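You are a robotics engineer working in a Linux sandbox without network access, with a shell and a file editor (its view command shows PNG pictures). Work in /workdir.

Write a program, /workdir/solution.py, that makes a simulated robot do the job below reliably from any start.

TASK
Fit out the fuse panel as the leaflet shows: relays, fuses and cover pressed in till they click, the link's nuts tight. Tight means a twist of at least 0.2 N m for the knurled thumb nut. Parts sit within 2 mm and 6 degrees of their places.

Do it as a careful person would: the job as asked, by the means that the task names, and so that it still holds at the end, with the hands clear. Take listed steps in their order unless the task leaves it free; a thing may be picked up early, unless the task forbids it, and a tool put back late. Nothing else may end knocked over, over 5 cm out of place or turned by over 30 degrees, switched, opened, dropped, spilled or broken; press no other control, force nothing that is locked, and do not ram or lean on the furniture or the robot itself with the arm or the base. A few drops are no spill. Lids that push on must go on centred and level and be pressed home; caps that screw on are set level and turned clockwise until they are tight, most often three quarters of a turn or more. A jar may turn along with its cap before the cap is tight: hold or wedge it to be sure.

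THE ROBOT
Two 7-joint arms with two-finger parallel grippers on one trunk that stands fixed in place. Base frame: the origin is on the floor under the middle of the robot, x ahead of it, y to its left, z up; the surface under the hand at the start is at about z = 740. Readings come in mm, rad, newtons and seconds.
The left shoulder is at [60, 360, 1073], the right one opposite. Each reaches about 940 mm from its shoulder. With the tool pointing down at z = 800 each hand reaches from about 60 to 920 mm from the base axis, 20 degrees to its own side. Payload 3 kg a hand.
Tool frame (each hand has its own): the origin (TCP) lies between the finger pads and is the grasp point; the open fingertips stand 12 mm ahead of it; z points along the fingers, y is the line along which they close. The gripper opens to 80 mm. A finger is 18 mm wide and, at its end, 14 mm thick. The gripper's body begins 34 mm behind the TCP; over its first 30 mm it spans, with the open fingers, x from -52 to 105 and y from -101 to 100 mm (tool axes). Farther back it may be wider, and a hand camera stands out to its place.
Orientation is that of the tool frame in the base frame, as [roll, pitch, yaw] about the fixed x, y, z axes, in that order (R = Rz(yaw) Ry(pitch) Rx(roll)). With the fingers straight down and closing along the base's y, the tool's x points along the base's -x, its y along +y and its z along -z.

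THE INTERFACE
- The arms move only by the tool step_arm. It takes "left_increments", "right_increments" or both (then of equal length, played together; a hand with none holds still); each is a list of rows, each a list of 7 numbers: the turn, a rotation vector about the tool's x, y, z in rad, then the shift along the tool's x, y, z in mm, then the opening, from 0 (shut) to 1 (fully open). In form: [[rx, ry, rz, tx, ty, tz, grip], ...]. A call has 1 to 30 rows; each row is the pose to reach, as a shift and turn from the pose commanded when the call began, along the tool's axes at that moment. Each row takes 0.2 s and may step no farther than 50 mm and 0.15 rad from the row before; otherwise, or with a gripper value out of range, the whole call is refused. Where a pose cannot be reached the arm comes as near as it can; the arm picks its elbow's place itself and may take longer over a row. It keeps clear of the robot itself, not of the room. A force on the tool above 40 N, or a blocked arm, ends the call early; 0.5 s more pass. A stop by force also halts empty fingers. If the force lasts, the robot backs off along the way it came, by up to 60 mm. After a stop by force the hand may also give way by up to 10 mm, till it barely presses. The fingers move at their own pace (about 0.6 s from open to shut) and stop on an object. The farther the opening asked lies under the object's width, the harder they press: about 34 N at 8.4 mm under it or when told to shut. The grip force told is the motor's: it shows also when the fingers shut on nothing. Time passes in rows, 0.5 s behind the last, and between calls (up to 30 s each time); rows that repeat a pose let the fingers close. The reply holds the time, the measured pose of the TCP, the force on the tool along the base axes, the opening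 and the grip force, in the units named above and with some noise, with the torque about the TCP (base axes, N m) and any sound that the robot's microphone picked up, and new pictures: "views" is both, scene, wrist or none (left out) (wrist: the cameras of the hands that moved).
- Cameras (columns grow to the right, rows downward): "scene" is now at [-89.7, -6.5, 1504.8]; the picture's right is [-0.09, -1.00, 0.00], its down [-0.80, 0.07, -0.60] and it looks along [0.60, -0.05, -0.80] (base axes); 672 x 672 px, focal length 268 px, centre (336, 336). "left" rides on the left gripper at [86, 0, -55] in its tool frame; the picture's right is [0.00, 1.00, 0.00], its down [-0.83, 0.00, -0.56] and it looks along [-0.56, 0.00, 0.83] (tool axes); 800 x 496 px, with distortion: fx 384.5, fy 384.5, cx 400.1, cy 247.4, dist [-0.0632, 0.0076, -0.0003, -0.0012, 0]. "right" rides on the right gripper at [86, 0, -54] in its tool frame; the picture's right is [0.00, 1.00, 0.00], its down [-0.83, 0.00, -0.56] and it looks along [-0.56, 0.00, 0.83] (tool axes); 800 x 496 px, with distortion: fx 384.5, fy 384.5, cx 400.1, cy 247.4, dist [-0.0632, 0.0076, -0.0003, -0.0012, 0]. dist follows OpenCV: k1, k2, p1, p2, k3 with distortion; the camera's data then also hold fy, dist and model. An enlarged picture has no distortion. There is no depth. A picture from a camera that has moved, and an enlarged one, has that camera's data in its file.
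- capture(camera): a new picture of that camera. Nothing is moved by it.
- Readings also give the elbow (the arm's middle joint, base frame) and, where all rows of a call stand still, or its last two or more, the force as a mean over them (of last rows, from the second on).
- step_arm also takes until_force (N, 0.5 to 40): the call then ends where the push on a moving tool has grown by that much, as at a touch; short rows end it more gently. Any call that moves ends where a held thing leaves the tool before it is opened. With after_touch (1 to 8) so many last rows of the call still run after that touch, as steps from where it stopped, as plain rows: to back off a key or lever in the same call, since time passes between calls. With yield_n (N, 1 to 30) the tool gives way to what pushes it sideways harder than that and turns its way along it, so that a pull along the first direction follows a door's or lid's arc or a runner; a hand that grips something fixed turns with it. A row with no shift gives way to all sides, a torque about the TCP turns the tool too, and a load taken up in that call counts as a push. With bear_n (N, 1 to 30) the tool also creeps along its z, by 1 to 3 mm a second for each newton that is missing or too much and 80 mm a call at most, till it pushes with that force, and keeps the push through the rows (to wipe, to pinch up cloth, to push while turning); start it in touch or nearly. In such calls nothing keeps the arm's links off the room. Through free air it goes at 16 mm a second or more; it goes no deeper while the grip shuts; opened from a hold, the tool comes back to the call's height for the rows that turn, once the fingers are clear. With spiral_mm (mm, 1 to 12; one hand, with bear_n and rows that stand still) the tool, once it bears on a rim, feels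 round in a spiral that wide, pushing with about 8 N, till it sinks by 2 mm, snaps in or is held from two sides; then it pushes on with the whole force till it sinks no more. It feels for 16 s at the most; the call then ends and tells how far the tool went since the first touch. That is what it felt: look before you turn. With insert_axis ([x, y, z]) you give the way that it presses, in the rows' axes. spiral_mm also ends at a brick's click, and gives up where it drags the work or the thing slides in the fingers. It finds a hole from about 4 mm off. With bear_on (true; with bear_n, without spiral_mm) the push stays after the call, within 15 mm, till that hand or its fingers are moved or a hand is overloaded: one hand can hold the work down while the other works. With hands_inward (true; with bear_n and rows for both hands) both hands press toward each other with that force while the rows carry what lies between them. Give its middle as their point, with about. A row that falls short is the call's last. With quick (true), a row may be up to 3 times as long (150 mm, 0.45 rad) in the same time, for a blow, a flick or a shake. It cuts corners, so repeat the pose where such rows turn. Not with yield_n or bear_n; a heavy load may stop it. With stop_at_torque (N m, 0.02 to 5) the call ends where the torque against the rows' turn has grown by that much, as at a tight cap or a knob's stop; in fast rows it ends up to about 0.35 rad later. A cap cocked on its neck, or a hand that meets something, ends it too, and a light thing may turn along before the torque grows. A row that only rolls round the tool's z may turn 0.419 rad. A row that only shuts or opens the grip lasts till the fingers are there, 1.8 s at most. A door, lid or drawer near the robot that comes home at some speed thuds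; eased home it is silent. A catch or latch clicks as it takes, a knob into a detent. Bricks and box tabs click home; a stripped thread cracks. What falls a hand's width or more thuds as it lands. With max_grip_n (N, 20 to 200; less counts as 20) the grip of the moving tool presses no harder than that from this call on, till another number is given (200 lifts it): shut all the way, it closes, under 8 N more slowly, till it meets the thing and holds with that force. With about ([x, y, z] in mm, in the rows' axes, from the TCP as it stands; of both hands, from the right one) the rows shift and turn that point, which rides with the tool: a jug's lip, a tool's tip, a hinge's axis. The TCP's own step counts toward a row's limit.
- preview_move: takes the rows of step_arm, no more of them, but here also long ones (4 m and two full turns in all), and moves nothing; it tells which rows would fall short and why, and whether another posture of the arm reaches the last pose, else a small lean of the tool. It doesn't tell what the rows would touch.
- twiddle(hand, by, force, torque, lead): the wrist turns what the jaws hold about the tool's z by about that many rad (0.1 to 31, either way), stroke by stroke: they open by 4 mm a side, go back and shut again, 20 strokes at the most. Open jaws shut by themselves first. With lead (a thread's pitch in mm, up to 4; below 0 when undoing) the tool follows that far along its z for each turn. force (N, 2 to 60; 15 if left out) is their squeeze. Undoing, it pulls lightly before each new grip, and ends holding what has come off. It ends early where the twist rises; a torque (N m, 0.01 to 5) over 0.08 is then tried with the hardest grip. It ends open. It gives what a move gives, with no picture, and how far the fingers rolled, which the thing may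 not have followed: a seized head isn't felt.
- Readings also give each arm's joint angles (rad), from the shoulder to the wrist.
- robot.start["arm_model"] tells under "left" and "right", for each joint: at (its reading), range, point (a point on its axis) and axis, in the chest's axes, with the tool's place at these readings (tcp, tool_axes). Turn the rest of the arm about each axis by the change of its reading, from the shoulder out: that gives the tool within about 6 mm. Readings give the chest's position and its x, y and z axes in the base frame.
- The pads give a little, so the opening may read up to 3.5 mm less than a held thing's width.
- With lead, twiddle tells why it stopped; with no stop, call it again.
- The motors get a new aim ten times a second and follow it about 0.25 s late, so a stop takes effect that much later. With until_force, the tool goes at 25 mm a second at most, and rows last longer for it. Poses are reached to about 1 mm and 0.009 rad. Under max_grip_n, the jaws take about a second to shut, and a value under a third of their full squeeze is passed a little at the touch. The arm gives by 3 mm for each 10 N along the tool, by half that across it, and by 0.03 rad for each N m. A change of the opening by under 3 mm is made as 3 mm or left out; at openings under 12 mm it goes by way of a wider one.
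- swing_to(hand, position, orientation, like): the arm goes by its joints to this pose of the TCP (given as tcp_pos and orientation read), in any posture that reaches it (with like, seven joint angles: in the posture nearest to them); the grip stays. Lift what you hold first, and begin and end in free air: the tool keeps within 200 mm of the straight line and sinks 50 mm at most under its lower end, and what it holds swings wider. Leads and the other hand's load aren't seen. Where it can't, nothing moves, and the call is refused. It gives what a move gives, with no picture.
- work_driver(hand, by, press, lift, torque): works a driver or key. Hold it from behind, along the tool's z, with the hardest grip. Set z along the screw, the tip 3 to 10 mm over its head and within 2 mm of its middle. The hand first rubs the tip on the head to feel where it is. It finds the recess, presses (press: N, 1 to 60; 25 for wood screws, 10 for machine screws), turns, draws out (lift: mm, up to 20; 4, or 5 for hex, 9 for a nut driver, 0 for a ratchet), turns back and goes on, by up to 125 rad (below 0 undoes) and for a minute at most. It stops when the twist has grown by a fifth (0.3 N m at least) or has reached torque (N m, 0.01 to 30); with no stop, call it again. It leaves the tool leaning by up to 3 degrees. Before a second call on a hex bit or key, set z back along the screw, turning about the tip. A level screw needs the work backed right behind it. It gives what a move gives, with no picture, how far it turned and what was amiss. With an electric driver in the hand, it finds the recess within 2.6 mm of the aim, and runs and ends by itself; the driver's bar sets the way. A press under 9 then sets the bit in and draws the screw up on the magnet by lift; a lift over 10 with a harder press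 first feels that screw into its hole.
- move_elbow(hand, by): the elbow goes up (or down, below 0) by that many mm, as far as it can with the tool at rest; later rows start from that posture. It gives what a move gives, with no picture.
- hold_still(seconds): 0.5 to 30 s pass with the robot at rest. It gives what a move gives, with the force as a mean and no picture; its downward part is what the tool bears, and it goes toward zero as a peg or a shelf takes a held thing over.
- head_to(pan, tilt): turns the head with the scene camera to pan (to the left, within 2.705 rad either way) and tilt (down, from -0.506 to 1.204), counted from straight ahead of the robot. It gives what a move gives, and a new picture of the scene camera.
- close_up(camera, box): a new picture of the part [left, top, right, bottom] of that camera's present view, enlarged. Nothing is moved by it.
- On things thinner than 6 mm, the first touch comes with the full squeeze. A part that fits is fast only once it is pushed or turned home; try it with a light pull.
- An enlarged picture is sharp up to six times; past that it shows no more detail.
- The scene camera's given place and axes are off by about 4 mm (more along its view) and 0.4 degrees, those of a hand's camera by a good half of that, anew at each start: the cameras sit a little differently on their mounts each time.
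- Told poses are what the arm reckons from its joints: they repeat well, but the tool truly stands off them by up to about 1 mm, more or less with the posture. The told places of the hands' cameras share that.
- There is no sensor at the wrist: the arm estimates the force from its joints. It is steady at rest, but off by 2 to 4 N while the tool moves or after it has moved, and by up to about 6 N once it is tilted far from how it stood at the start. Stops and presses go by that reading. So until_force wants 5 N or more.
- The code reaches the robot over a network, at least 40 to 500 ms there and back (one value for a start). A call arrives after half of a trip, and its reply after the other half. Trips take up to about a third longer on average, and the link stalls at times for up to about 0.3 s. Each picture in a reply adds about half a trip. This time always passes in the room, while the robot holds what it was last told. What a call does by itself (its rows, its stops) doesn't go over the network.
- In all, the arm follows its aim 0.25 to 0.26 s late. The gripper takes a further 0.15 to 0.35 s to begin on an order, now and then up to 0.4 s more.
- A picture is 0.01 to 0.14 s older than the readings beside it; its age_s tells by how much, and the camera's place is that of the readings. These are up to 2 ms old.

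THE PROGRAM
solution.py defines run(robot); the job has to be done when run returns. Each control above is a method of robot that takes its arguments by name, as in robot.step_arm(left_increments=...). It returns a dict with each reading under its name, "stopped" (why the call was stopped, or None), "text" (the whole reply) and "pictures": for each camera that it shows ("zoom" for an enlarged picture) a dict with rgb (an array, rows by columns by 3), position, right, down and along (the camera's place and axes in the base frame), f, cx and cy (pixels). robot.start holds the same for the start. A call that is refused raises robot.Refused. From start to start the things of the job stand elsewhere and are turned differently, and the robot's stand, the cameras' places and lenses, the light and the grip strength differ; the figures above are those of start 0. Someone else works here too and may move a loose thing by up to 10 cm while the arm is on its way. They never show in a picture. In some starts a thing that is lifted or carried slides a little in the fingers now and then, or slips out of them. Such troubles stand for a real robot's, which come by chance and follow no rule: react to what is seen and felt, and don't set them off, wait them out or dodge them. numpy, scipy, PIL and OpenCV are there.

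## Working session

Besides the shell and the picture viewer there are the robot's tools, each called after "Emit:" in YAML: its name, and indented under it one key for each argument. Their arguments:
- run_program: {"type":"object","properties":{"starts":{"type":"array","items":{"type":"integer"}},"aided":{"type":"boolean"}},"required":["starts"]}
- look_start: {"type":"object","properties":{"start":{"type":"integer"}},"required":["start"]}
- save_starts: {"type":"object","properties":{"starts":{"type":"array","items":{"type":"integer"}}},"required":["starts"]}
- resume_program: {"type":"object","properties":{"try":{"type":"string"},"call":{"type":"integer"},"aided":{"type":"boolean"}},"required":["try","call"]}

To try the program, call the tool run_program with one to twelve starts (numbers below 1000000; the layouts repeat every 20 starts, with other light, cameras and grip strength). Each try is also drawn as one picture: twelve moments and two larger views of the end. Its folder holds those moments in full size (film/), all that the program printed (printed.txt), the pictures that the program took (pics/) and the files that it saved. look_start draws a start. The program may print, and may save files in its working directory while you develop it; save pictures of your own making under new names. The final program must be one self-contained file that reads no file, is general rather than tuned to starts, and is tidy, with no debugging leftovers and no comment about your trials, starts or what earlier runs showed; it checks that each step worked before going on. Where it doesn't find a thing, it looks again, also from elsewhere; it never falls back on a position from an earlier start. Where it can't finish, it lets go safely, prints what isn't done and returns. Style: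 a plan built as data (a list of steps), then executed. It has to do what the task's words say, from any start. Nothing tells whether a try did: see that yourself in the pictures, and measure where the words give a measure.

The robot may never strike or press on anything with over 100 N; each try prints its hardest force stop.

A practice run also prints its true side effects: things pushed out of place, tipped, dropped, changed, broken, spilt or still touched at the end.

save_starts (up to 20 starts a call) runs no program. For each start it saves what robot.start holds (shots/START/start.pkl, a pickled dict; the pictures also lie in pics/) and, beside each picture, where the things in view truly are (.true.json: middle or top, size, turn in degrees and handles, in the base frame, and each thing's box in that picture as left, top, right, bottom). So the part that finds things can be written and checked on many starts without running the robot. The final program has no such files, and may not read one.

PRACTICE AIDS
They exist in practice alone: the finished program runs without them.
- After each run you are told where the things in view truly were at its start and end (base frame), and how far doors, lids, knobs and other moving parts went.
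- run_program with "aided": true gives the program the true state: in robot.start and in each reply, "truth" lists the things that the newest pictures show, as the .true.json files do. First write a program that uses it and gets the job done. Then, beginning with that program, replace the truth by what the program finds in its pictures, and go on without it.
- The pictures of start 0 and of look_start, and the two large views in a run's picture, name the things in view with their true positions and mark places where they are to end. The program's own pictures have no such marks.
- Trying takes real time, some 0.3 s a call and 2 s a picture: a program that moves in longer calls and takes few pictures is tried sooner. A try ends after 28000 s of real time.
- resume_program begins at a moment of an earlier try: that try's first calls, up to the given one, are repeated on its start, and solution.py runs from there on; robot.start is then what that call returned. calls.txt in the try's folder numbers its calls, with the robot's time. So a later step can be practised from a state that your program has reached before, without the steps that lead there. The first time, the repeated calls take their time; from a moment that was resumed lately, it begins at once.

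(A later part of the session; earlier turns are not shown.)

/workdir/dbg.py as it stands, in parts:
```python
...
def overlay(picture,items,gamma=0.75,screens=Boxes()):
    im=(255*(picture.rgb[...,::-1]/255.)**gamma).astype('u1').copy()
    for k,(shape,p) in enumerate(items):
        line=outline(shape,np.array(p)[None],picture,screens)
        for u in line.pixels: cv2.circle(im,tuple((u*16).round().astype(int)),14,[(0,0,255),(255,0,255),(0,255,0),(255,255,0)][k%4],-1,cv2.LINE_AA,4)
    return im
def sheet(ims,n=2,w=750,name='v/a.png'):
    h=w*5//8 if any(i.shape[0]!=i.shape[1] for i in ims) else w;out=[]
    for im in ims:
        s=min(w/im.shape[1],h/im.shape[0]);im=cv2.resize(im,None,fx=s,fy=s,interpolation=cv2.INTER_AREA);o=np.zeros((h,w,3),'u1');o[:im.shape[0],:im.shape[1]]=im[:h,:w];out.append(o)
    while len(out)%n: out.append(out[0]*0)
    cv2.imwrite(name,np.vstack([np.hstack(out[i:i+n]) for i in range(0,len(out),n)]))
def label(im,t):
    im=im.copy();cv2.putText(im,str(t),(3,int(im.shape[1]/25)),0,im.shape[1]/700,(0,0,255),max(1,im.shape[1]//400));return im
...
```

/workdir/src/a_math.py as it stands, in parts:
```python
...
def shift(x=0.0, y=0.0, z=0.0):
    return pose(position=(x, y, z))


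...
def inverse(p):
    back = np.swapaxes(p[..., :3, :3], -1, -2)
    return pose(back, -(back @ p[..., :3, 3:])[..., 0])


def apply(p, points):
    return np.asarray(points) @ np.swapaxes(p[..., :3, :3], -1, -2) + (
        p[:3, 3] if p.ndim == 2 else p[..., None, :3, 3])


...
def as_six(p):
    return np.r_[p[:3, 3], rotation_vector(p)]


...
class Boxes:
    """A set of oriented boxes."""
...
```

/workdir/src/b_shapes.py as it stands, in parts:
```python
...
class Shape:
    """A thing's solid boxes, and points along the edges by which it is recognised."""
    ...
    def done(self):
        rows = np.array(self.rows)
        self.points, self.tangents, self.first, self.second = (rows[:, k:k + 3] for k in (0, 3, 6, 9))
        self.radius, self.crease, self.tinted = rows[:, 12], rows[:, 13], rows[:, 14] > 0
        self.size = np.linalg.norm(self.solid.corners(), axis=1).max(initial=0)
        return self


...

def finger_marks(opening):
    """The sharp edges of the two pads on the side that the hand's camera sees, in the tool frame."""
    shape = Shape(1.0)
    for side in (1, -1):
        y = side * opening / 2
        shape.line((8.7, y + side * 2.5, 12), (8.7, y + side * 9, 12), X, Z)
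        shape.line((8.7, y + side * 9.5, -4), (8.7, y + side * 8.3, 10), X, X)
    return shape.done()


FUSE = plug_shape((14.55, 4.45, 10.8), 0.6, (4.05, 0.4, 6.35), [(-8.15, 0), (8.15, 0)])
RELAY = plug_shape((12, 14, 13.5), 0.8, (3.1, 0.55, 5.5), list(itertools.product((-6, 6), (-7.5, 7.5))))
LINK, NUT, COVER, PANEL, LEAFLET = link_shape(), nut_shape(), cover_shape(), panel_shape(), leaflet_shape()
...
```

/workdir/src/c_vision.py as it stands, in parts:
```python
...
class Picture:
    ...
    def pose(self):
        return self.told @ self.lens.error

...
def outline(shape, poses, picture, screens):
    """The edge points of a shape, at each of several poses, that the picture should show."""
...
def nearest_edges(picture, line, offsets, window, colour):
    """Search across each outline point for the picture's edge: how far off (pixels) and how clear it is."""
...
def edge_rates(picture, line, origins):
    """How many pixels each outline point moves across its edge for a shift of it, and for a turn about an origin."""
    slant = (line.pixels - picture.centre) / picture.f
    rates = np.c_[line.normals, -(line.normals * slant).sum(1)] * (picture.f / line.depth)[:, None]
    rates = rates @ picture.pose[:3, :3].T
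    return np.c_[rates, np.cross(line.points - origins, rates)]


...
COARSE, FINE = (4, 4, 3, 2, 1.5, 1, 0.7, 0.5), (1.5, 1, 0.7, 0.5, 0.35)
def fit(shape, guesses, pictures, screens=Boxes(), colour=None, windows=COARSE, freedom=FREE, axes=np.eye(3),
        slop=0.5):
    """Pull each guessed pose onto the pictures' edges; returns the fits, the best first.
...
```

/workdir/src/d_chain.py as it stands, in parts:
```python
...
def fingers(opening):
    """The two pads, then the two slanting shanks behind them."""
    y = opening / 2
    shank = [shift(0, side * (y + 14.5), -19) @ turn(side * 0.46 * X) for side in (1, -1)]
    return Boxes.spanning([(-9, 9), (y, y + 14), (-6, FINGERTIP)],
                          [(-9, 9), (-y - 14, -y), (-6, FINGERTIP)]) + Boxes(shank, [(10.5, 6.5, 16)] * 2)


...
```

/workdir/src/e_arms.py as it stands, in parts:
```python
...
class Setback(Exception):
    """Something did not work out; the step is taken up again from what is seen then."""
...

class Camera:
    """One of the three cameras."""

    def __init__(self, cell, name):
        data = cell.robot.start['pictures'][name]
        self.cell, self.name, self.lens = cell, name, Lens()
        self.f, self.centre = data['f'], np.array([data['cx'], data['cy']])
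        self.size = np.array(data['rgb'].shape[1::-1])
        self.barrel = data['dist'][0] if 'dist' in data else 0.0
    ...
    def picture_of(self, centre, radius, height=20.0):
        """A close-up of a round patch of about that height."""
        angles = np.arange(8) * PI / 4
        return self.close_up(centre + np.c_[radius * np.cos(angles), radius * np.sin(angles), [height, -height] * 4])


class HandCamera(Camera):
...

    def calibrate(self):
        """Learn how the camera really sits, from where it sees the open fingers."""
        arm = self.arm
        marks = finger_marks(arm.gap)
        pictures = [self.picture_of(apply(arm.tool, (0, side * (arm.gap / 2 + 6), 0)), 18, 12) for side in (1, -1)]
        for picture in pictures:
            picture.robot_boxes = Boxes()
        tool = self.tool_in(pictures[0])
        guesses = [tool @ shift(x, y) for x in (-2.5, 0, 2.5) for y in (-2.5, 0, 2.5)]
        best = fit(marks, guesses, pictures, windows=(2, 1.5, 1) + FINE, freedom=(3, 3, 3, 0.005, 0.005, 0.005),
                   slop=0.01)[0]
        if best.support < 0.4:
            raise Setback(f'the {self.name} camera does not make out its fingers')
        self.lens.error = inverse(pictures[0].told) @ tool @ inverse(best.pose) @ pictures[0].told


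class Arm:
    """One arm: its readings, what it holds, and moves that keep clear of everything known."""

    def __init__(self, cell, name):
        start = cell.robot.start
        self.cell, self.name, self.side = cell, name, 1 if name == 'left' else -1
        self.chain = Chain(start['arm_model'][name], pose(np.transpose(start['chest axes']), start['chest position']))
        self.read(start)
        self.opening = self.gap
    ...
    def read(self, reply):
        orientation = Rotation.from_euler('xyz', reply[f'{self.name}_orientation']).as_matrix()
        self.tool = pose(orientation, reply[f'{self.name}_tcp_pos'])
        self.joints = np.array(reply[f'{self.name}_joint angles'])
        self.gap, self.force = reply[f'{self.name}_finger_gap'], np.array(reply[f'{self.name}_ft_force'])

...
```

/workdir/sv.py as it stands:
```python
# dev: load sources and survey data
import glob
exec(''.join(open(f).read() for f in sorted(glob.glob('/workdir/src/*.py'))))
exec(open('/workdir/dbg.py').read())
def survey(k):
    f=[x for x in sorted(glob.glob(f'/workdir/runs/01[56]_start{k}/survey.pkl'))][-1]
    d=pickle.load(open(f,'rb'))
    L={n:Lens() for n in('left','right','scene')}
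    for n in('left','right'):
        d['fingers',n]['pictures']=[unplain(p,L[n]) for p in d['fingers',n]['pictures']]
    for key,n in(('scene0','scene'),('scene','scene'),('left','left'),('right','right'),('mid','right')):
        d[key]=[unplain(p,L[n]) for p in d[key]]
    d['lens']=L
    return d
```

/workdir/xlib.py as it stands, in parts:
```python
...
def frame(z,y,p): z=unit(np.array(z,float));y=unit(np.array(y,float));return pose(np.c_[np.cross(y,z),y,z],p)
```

View /workdir/v/a.png

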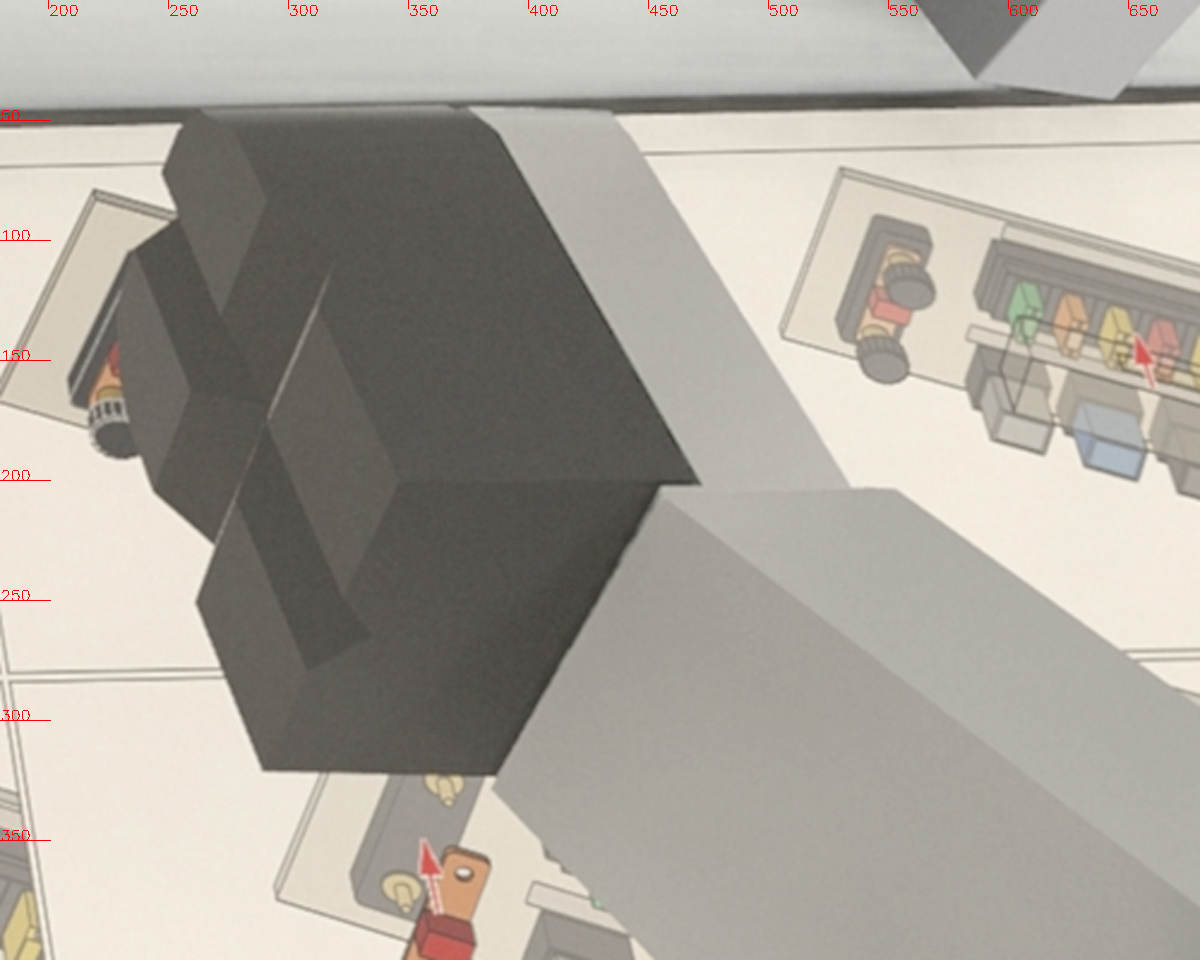

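```bash
cd /workdir && cat > m4.py <<'E'
exec(open('sv.py').read())
D=[]
for k in range(20):
    d=survey(k)
    for n in('left','right'):
        F=d['fingers',n]
        for p in F['pictures']: p.robot_boxes=Boxes()
        D.append((k,n,F))
    del d
# lines: a, b, movable direction, faces
L=[[(8.75,9.7,-6),(8.75,9.7,9),Y],[(7,8.5,-7),(-7,8.5,-7),Y],[(-8.75,1,-7),(-8.75,7,-7),X],[(8.75,3,11),(8.75,13,11),Z],[(8.75,14.7,-5),(8.75,14.7,9),Y]]
L=[[np.array(a,float),np.array(b,float),m] for a,b,m in L]
def marks(gap,only=None):
    s=Shape(1.0)
    for side in(1,-1):
        for i,(a,b,m) in enumerate(L):
            if only is None or i==only:
                f=lambda p:(p+Y*gap/2)*(1,side,1)
                s.line(f(a),f(b),X,X)
    return s.done()
P={}
for it in range(6):
    res=[[] for _ in L];E=[]
    for k,n,F in D:
        ps=F['pictures'];tool=ps[0].told@inverse(F['mount'])
        if (k,n) not in P or it in(1,2):
            g=[tool@shift(x,y,-0.7*x*0) for x in(-6,-4,-2,0,2,4,6) for y in(-4,-2,0,2,4)]
            b=fit(marks(F['gap']),g,ps,windows=(2,1.5,1)+FINE,freedom=(3,3,3,.005,.005,.005),slop=0.01)[0]
        else: b=fit(marks(F['gap']),[P[k,n]],ps,windows=FINE,freedom=(3,3,3,.005,.005,.005),slop=0.01)[0]
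        P[k,n]=b.pose
        err=inverse(ps[0].told)@tool@inverse(b.pose)@ps[0].told
        E.append(np.r_[as_six(inverse(tool)@b.pose),b.support,as_six(err)])
        for i,(a,bb,m) in enumerate(L):
            for p in ps:
                line=outline(marks(F['gap'],i),b.pose[None],p,Boxes())
                if not len(line.which): continue
                off,clear,_=nearest_edges(p,line,0*line.pixels,1.0 if it<3 else 0.5,None)
                loc=apply(inverse(b.pose),line.points);side=np.sign(loc[0,1])
                r=edge_rates(p,line,line.points)[:,:3]@(b.pose[:3,:3]@(m*(1,side,1)))
                t=((loc*(1,side,1)-Y*F['gap']/2-a)@(bb-a))/((bb-a)@(bb-a))
                res[i]+=list(zip(t,off/r,clear))
    E=np.array(E);print(it,'mean',E.mean(0)[:7]*[1,1,1,1e3,1e3,1e3,1],'sd',E.std(0)[:7]*[1,1,1,1e3,1e3,1e3,1],'minsup',E[:,6].min())
    for i,r in enumerate(res):
        r=np.array(r);w=r[:,2].copy();A=np.c_[1-r[:,0],r[:,0]]
        for _ in range(8):
            c=np.linalg.lstsq(A*w[:,None],r[:,1]*w,rcond=None)[0];e=r[:,1]-A@c;w=r[:,2]/(1+(e/0.15)**2)**.5
        L[i][0]+=c[0]*L[i][2];L[i][1]+=c[1]*L[i][2]
        if it>3:print('  ',i,L[i][0],L[i][1],'mad',np.median(np.abs(e)).round(3))
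    if it<5:
        mean=E.mean(0)[:3]*(1,0,1)
        for l in L: l[0]+=mean;l[1]+=mean
        for key in P: P[key]=P[key]@shift(*-mean)
print(np.c_[[k for k,n,F in D],E*[1,1,1,1e3,1e3,1e3,1,1,1,1,1e3,1e3,1e3]])
ims=[]
for k,n,F in D[:12]:
    ims.append(label(overlay(F['pictures'][k%2],[(marks(F['gap']),P[k,n])]),f'{k}{n}'))
sheet(ims,4,400)
E
time python m4.py
```

```text
0 mean [-0.65 -0.15  0.99  1.41  0.47 -1.01  0.7 ] sd [1.63 1.44 0.87 5.34 2.   3.14 0.07] minsup 0.5179775354797069
1 mean [-0.18 -0.1   0.67 -1.56  0.61  0.8   0.75] sd [1.82 1.55 1.12 6.65 1.36 5.89 0.08] minsup 0.5685845644124992
2 mean [-0.   -0.14  0.4   0.06  0.12 -0.69  0.77] sd [1.8  1.59 1.33 5.3  1.32 3.59 0.07] minsup 0.5743515490227196
3 mean [-0.01 -0.14  0.01  0.08  0.35 -0.71  0.77] sd [1.82 1.58 1.33 6.11 2.09 4.22 0.07] minsup 0.571614302399482
4 mean [ 0.   -0.14 -0.    0.08  0.47 -0.74  0.77] sd [1.82 1.58 1.33 6.49 2.56 4.55 0.07] minsup 0.5744113139191511
   0 [ 7.91  9.8  -3.92] [ 7.91  9.75 11.08] mad 0.03
   1 [ 6.16  8.58 -4.92] [-7.84  8.57 -4.92] mad 0.028
   2 [-9.18  1.   -4.92] [-9.49  7.   -4.92] mad 0.054
   3 [ 7.91  3.   12.95] [ 7.91 13.   13.12] mad 0.155
   4 [ 7.91 14.68 -2.92] [ 7.91 14.51 11.08] mad 0.032
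5 mean [ 0.   -0.14 -0.    0.07  0.64 -0.76  0.77] sd [1.82 1.58 1.33 6.7  2.85 4.79 0.07] minsup 0.5765100595197115
   0 [ 7.91  9.8  -3.92] [ 7.91  9.75 11.08] mad 0.029
   1 [ 6.16  8.57 -4.92] [-7.84  8.56 -4.92] mad 0.028
   2 [-9.17  1.   -4.92] [-9.49  7.   -4.92] mad 0.056
   3 [ 7.91  3.   12.95] [ 7.91 13.   13.13] mad 0.158
   4 [ 7.91 14.67 -2.92] [ 7.91 14.51 11.08] mad 0.031
[[  0.    -0.1    0.81  -1.64  -5.7    0.92  -7.92   0.77   0.17  -1.09   1.33  -0.91  -9.17   3.34]
 [  0.     2.79   2.3    1.78   1.5   -0.64   2.65   0.92  -2.61   3.37   0.08   0.64   2.73  -1.34]
 [  1.     4.41  -0.8    0.68  -4.92   0.59  -5.     0.92   1.49   3.98   1.94  -0.6   -6.88   1.37]
 [  1.    -0.93  -3.34   1.13  -3.12  -4.15   1.94   0.8    3.35   0.25  -1.62   4.15  -1.49  -3.36]
 [  2.     2.19  -0.34  -0.2   -3.07  -4.14  -0.38   0.77   0.54   2.08   1.24   4.14  -2.77  -1.41]
 [  2.    -0.23   2.52   1.23   8.85   2.28   4.52   0.78  -3.4    0.29  -1.02  -2.27   9.86   1.24]
 [  3.    -1.19  -0.95  -0.19  -2.37  -1.18  -4.59   0.67   1.48  -0.97  -0.56   1.19  -4.55   2.45]
 [  3.     0.59   1.79   1.01   3.82  -2.87   1.34   0.77  -2.12   1.33  -0.61   2.87   3.91   1.05]
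 [  4.     0.67  -0.58   1.12 -21.07   4.97   9.78   0.74   0.92   0.7   -0.34  -4.97 -11.93 -19.93]
 [  4.     1.81  -1.89  -2.57   8.43  -0.03  -0.48   0.79   1.49   0.07   3.13   0.03   6.71   5.13]
 [  5.    -1.14  -0.3   -1.96   3.54   3.06  -4.43   0.8    0.5   -2.32   1.11  -3.05   0.43   5.66]
 [  5.    -1.08   0.63   1.15   0.97  -0.28   2.95   0.79  -0.94  -0.22  -1.57   0.28   2.46  -1.89]
 [  6.    -0.18  -0.31  -0.26  -6.58   5.41  -4.88   0.67   1.09  -0.8    0.34  -5.4   -8.19   0.34]
 [  6.     1.98   0.3    1.51  -2.09  -0.29  -3.73   0.82   0.14   2.52  -0.15   0.29  -3.83   1.9 ]
 [  7.    -0.09   0.17  -1.06   1.3    4.18  -4.37   0.8    0.13  -1.06   0.99  -4.19  -1.38   4.34]
 [  7.    -0.34  -2.59   0.86   2.18  -0.99   4.58   0.79   2.08   0.29  -0.94   0.99   4.38  -2.57]
 [  8.    -0.75  -0.38  -1.62  -4.18   5.14  -5.64   0.81   1.08  -2.01   1.14  -5.15  -6.62   2.31]
 [  8.     1.84   0.18  -1.16   0.4   -2.83   1.35   0.8   -0.32   1.13   1.88   2.83   1.09  -0.89]
 [  9.     0.56  -0.34  -1.33  -5.91  -0.55  -3.54   0.79   0.96  -0.24   1.4    0.54  -6.88  -0.39]
 [  9.    -0.97   1.73   1.53   1.81  -0.3   -0.26   0.8   -1.8    0.08  -1.82   0.3    1.35   1.23]
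 [ 10.     0.41  -0.4    0.92  -5.14   2.54  -4.49   0.66   1.07   0.62  -0.42  -2.56  -6.77   0.82]
 [ 10.     0.81   2.12  -0.33   0.89  -3.93   5.92   0.82  -2.66   0.86   0.58   3.93   4.06  -4.4 ]
 [ 11.     1.5    1.02  -2.07   0.56   5.6   -0.55   0.81  -1.01  -0.42   2.78  -5.6    0.16   0.77]
 [ 11.     1.86   2.42   0.93  -1.24  -1.42   0.86   0.82  -2.42   2.2    0.21   1.42  -0.55  -1.41]
 [ 12.    -0.15  -1.9   -0.     2.19  -2.18  -1.96   0.79   1.95   0.09  -0.17   2.18   0.71   2.85]
 [ 12.     0.53   2.03  -2.89   4.73   0.76   4.78   0.81  -2.68  -1.25   2.73  -0.76   6.6   -1.3 ]
 [ 13.    -1.4   -0.08   1.03  -3.13   2.85  -0.98   0.78   0.34  -0.85  -1.52  -2.85  -3.14  -0.95]
 [ 13.    -3.1   -0.54   1.22   5.37  -0.77   9.57   0.8   -0.59  -1.81  -2.78   0.77   9.82  -4.9 ]
 [ 14.     2.06  -0.45   0.05  -0.8   -0.11  -2.43   0.79   0.69   1.75   1.11   0.11  -2.03   1.56]
 [ 14.     0.22   1.46   0.37   6.9    4.64   4.53   0.68  -2.22  -0.05   0.02  -4.65   8.25   0.13]
 [ 15.    -3.79   0.69  -1.02  -7.04   0.56  -5.67   0.78   0.19  -3.77  -1.26  -0.56  -9.01   0.74]
 [ 15.     0.3   -1.74   1.14   0.04   1.29   1.42   0.79   1.61   0.77  -0.73  -1.29   0.83  -1.16]
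 [ 16.     0.91  -2.39  -2.51  -6.97   1.81  -6.82   0.83   3.34  -0.81   2.69  -1.81  -9.6    1.72]
 [ 16.     0.95  -2.03   1.54  14.45   0.34  -4.16   0.71   1.57   1.63  -0.73  -0.33   9.61  11.57]
 [ 17.    -0.52  -1.83   0.6   -5.08   3.3   -6.68   0.66   2.69  -0.39  -0.64  -3.3   -7.96   2.67]
 [ 17.    -5.92  -4.19  -0.12  22.1   -6.74  -9.45   0.58   3.85  -4.23  -3.58   6.72  12.97  20.24]
 [ 18.    -0.43  -0.19  -1.03  -2.92   1.94  -7.72   0.82   1.01  -1.11   0.7   -1.93  -6.76   4.74]
 [ 18.    -1.35   1.2    2.21   1.89   1.88   5.74   0.68  -1.8   -0.05  -2.5   -1.89   4.8   -3.68]
 [ 19.    -0.31   0.47  -0.8    1.32   1.47   4.86   0.58  -0.96  -0.84   0.55  -1.47   3.83  -3.27]
 [ 19.    -2.39   0.19   0.59   1.04   3.55  -1.08   0.8   -0.16  -1.98  -1.69  -3.55   0.26   1.48]]
real	0m51.762s
user	0m39.518s
sys	0m1.630s
```

View /workdir/v/a.png

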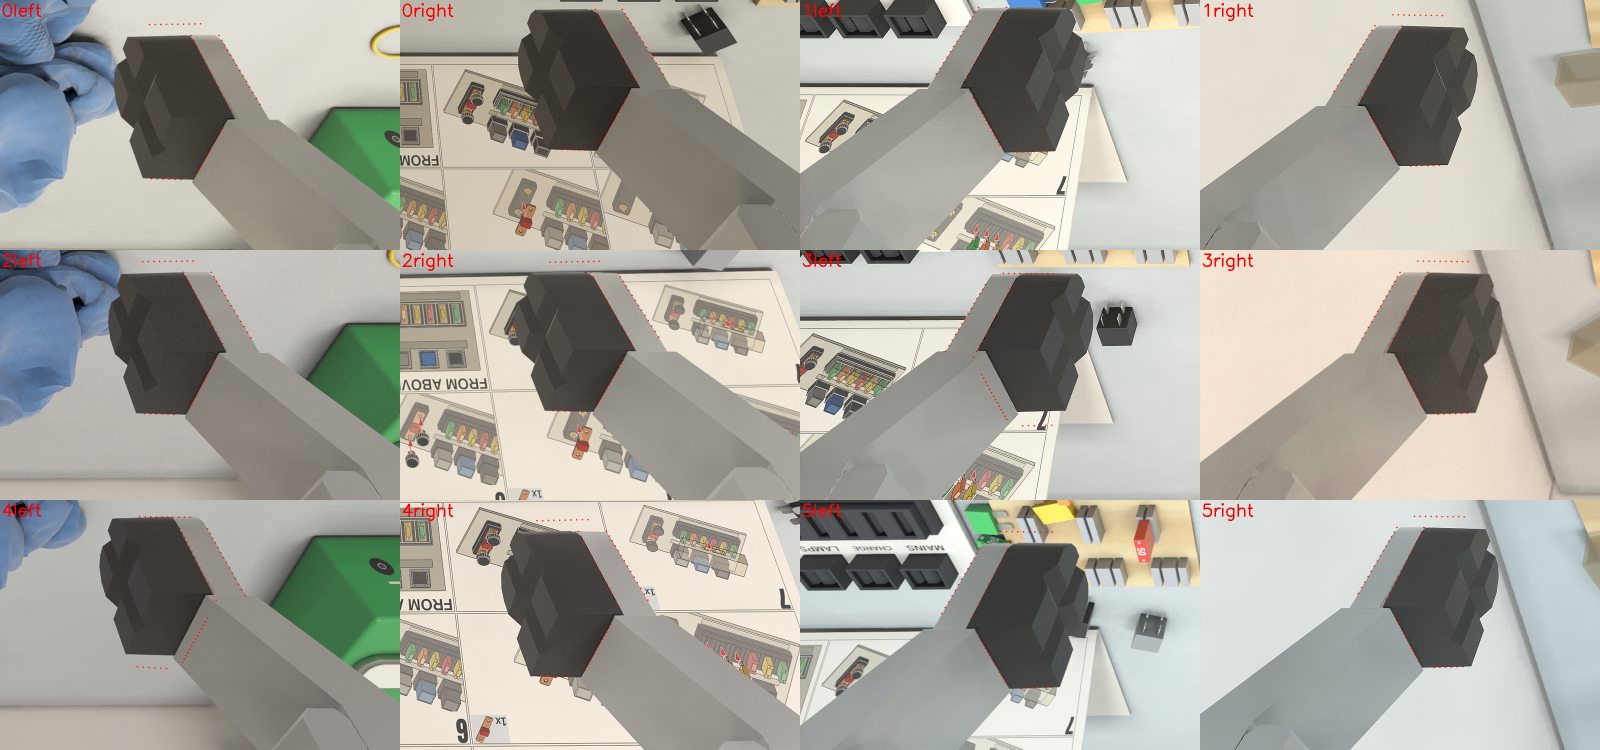

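```bash
cd /workdir && python - <<'E'
s=open('m4.py').read()
s=s.replace("for p in F['pictures']: p.robot_boxes=Boxes()","print(as_six(inverse(F['pictures'][0].told)@F['pictures'][1].told)*[1,1,1,1e3,1e3,1e3]) if k<2 else 0\n        for p in F['pictures']: p.robot_boxes=Boxes();p.told=F['pictures'][0].told")
s=s.replace("L=[[(8.75,9.7,-6),(8.75,9.7,9),Y],[(7,8.5,-7),(-7,8.5,-7),Y],[(-8.75,1,-7),(-8.75,7,-7),X],[(8.75,3,11),(8.75,13,11),Z],[(8.75,14.7,-5),(8.75,14.7,9),Y]]","L=[[(8.6,9.8,-4.5),(8.6,9.75,9),Y],[(7,8.6,-5.4),(-7,8.6,-5.4),Y],[(-8.6,1,-5.4),(-8.6,7,-5.4),X],[(8,3,11.3),(8,13,11.3),Z],[(8.6,14.65,-4),(8.6,14.5,9),Y]]")
s=s.replace("*(1,0,1)","*(0,0,1)").replace("in(1,2)","in(1,)").replace("print(np.c_[[k","if 0:print(np.c_[[k").replace("range(6)","range(5)").replace("it<5","it<4")
s+="print(E[::2].mean(0)*[1,1,1,1e3,1e3,1e3,1,1,1,1,1e3,1e3,1e3],E[1::2].mean(0)*[1,1,1,1e3,1e3,1e3,1,1,1,1,1e3,1e3,1e3],E.std(0)*[1,1,1,1e3,1e3,1e3,1,1,1,1,1e3,1e3,1e3],np.sort(E[:,6]),sep='\\n')"
open('m4.py','w').write(s)
E
time python m4.py
```

```text
[ 0.1  -0.   -0.   -0.   -0.01 -0.17]
[0.   0.   0.   0.08 0.   0.  ]
[ 0.    0.    0.   -0.   -0.01 -0.12]
[0. 0. 0. 0. 0. 0.]
0 mean [-0.57 -0.19  0.83  0.33  0.68  0.06  0.79] sd [1.78 1.58 1.61 4.02 1.54 3.45 0.07] minsup 0.5559831067815814
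1 mean [-0.58 -0.07  0.1  -0.45 -0.08  0.11  0.9 ] sd [1.79 1.64 1.67 3.04 1.43 2.47 0.1 ] minsup 0.5129907228737319
2 mean [-0.59 -0.08  0.   -0.36 -0.38 -0.03  0.91] sd [1.79 1.63 1.69 3.55 2.07 3.4  0.09] minsup 0.5125499944990174
3 mean [-0.59 -0.07  0.01 -0.34 -0.7   0.01  0.91] sd [1.8  1.63 1.69 3.88 2.4  3.98 0.09] minsup 0.5190949565415834
4 mean [-0.59 -0.07 -0.   -0.31 -0.77  0.05  0.91] sd [1.8  1.62 1.69 4.11 2.61 4.31 0.09] minsup 0.5220608128048386
   0 [ 8.6   9.78 -3.56] [8.6  9.79 9.94] mad 0.027
   1 [ 7.    8.59 -4.46] [-7.    8.58 -4.46] mad 0.015
   2 [-8.52  1.   -4.46] [-8.83  7.   -4.46] mad 0.057
   3 [ 8.    3.   11.41] [ 8.   13.   11.56] mad 0.052
   4 [ 8.6  14.65 -3.06] [ 8.6  14.56  9.94] mad 0.025
[-0.54 -0.36 -0.31 -1.36 -0.11 -1.59  0.92  0.57 -0.61 -0.05  0.11 -2.01  0.55]
[-0.63  0.22  0.31  0.73 -1.43  1.68  0.9  -0.4  -0.22 -0.67  1.43  1.55 -0.98]
[1.8  1.62 1.69 4.11 2.61 4.31 0.09 1.6  1.8  1.77 2.61 5.15 2.99]
[0.52 0.6  0.63 0.92 0.92 0.93 0.93 0.93 0.93 0.93 0.93 0.93 0.93 0.93 0.94 0.94 0.94 0.94 0.94 0.94 0.94 0.94 0.94 0.94 0.94 0.94 0.94 0.94 0.94 0.94 0.94 0.94 0.94
 0.94 0.94 0.94 0.94 0.94 0.94 0.94]
real	0m42.297s
user	0m31.592s
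sys	0m1.903s
```

```bash
cd /workdir && python - <<'E'
s=open('src/b_shapes.py').read()
a=s.index("def finger_marks");b=s.index("FUSE = plug_shape")
s=s[:a]+'''def finger_marks(opening):
    """The sharp edges of the two pads as the hand's camera sees them, in the tool frame."""
    shape = Shape(1.0)
    edges = np.array([[(8.6, 9.78, -4), (8.6, 9.78, 9.5)], [(7, 8.58, -4.46), (-7, 8.58, -4.46)],
                      [(-8.52, 1, -4.46), (-8.83, 7, -4.46)], [(8, 3, 11.41), (8, 13, 11.56)],
                      [(8.6, 14.65, -3), (8.6, 14.56, 9.5)]]) + Y * opening / 2
    for a, b in np.r_[edges, edges * (1, -1, 1)]:
        shape.line(a, b, X, X)
    return shape.done()


'''+s[b:]
open('src/b_shapes.py','w').write(s)
s=open('src/e_arms.py').read()
a=s.index("    def calibrate");b=s.index("class Arm:")
s=s[:a]+'''    def calibrate(self):
        """Learn how the camera really sits, from where it sees the open fingers."""
        arm = self.arm
        pictures = [self.picture_of(apply(arm.tool, (0, side * (arm.gap / 2 + 6), 0)), 20, 13) for side in (1, -1)]
        self.lens.error = seat_error(pictures, self.mount, arm.gap)


'''+s[b:]
s=s.replace('''class Camera:''','''def seat_error(pictures, mount, opening):
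    """How far a hand's camera sits from where it is said to, by pictures of the fingers."""
    told = pictures[0].told
    for picture in pictures:
        picture.told, picture.robot_boxes = told, Boxes()
    offsets = itertools.product((-4, -2, 0, 2, 4), (-4, -2, 0, 2, 4), (-3, 0, 3))
    guesses = [told @ shift(*offset) @ inverse(mount) for offset in offsets]
    best = fit(finger_marks(opening), guesses, pictures, windows=(1.5, 1.5) + FINE,
               freedom=(2, 2, 2, 0.002, 0.002, 0.002), slop=0.01)[0]
    if best.support < 0.6:
        raise Setback('a hand camera does not make out its fingers')
    return inverse(mount) @ inverse(best.pose) @ told


class Camera:''')
open('src/e_arms.py','w').write(s)
E
cat >> sv.py <<'E'
import os
_s=survey
def survey(k):
    d=_s(k);f=f'/workdir/v/lens{k}.pkl'
    if not os.path.exists(f):
        pickle.dump({n:seat_error(d['fingers',n]['pictures'],d['fingers',n]['mount'],d['fingers',n]['gap']) for n in('left','right')},open(f,'wb'))
    for n,e in pickle.load(open(f,'rb')).items(): d['lens'][n].error=e
    return d
def true_of(d,name): return [t for t in d['truth'] if name in t['name']]
E
python - <<'E'
exec(open('sv.py').read())
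t=time.time();E=[]
for k in range(20):
    d=survey(k)
    for n in('left','right'): E.append(as_six(d['lens'][n].error)*[1,1,1,1e3,1e3,1e3])
print(np.mean(E,0),np.std(E,0),np.abs(E).max(0),time.time()-t)
d=survey(6)
sheet([overlay(p,[]) for p in d['left']+d['right']+d['mid']+d['scene'][:1]],3,530)
print(d['truth'][0])
E
```

```text
Traceback (most recent call last):
  File "<stdin>", line 4, in <module>
  File "<string>", line 20, in survey
  File "<string>", line 767, in seat_error
Setback: a hand camera does not make out its fingers
```

View /workdir/v/a.png

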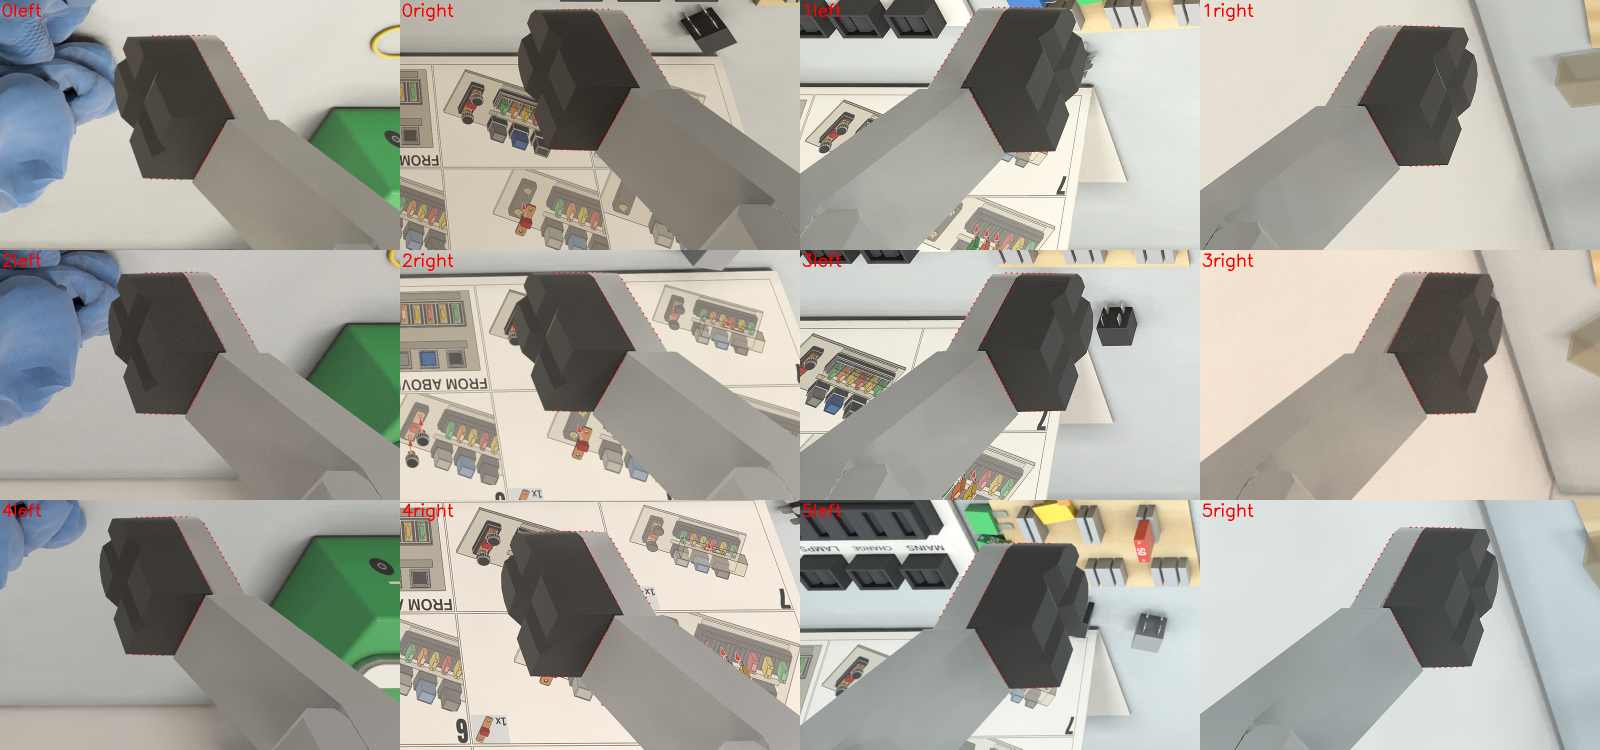

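```bash
cd /workdir && ls v/lens* | tr '\n' ' '; python - <<'E'
exec(open('sv.py').read())
ims=[]
for k in range(20):
    if os.path.exists(f'v/lens{k}.pkl'): continue
    d=_s(k)
    for n in('left','right'):
        F=d['fingers',n];ps=F['pictures'];told=ps[0].told
        for p in ps: p.told,p.robot_boxes=told,Boxes()
        g=[told @ shift(*o) @ inverse(F['mount']) for o in itertools.product((-4, -2, 0, 2, 4), (-4, -2, 0, 2, 4), (-3, 0, 3))]
        b=fit(finger_marks(F['gap']), g, ps, windows=(1.5, 1.5) + FINE,freedom=(2, 2, 2, 0.002, 0.002, 0.002), slop=0.01)[0]
        if b.support<0.8:
            print(k,n,b.support,as_six(inverse(F['mount'])@inverse(b.pose)@told))
            ims+=[label(overlay(p,[(finger_marks(F['gap']),b.pose)]),f'{k}{n}') for p in ps]
sheet(ims,2,600)
E
```

```text
v/lens0.pkl v/lens1.pkl v/lens10.pkl v/lens11.pkl v/lens12.pkl v/lens13.pkl v/lens14.pkl v/lens15.pkl v/lens16.pkl v/lens2.pkl v/lens3.pkl v/lens4.pkl v/lens5.pkl v/lens6.pkl v/lens7.pkl v/lens8.pkl v/lens9.pkl 17 right 0.5690566708917414 [-0.73 -2.1   4.58 -0.    0.    0.  ]
19 left 0.7667001484461236 [-2.67 -1.6  -6.   -0.    0.    0.  ]
```

View /workdir/v/a.png

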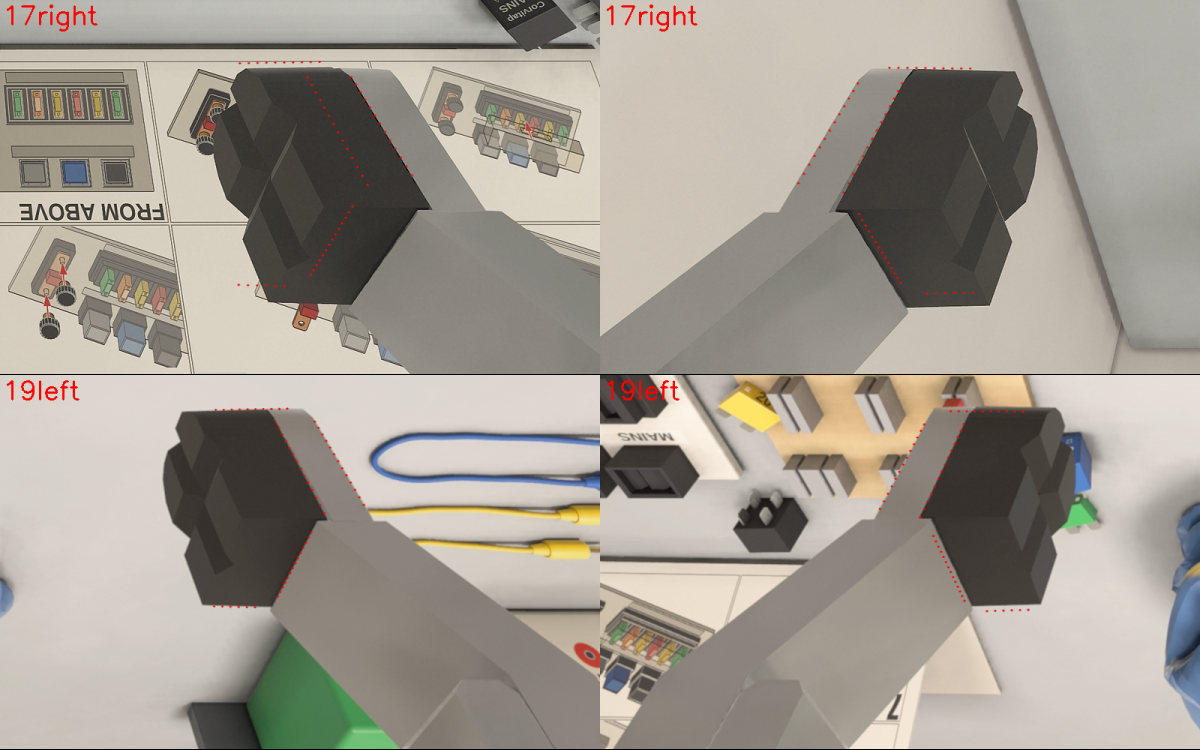

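```bash
cd /workdir && python - <<'E'
s=open('src/e_arms.py').read()
s=s.replace('''    offsets = itertools.product((-4, -2, 0, 2, 4), (-4, -2, 0, 2, 4), (-3, 0, 3))
    guesses = [told @ shift(*offset) @ inverse(mount) for offset in offsets]
    best = fit(finger_marks(opening), guesses, pictures, windows=(1.5, 1.5) + FINE,
               freedom=(2, 2, 2, 0.002, 0.002, 0.002), slop=0.01)[0]
''','''    offsets = itertools.product(np.arange(-7.5, 8, 2.5), np.arange(-7.5, 8, 2.5), np.arange(-12, 13, 3))
    guesses, marks = [told @ shift(*offset) @ inverse(mount) for offset in offsets], finger_marks(opening)
    rough = fit(marks, guesses, pictures, windows=(2, 1.5, 1), freedom=(3, 3, 3, 1e-4, 1e-4, 1e-4), slop=0.01)
    best = fit(marks, [one.pose for one in rough[:12]], pictures, windows=FINE,
               freedom=(3, 3, 3, 0.002, 0.002, 0.002), slop=0.01)[0]
''').replace("best.support < 0.6:","best.support < 0.7:")
open('src/e_arms.py','w').write(s)
E
rm v/lens*; python - <<'E'
exec(open('sv.py').read())
t=time.time();E=[]
for k in range(20):
    d=survey(k)
    for n in('left','right'): E.append(as_six(d['lens'][n].error)*[1,1,1,1e3,1e3,1e3])
print(np.mean(E,0),np.std(E,0),np.abs(E).max(0),time.time()-t);print(E[35],E[38])
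d=survey(6)
sheet([overlay(p,[]) for p in d['left']+d['right']+d['mid']+d['scene'][:1]],3,530)
print(d['truth'][0])
E
```

```text
[-0.11 -0.45 -0.23 -0.05 -0.1  -0.15] [1.56 1.53 2.53 0.38 1.41 2.3 ] [3.27 4.49 9.2  0.93 3.93 6.66] 51.182838439941406
[-3.2  -1.09  9.2  -0.56  1.06 -0.04] [-2.77 -1.36 -6.3  -0.18 -1.14 -2.08]
{'name': 'copper battery link', 'centre': [524.0, -471.0, 752.0], 'size': [19.0, 80.0, 13.0], 'yaw': 163.0, 'tilt': 0, 'foot_top_z': [746.0, 759.0]}
```

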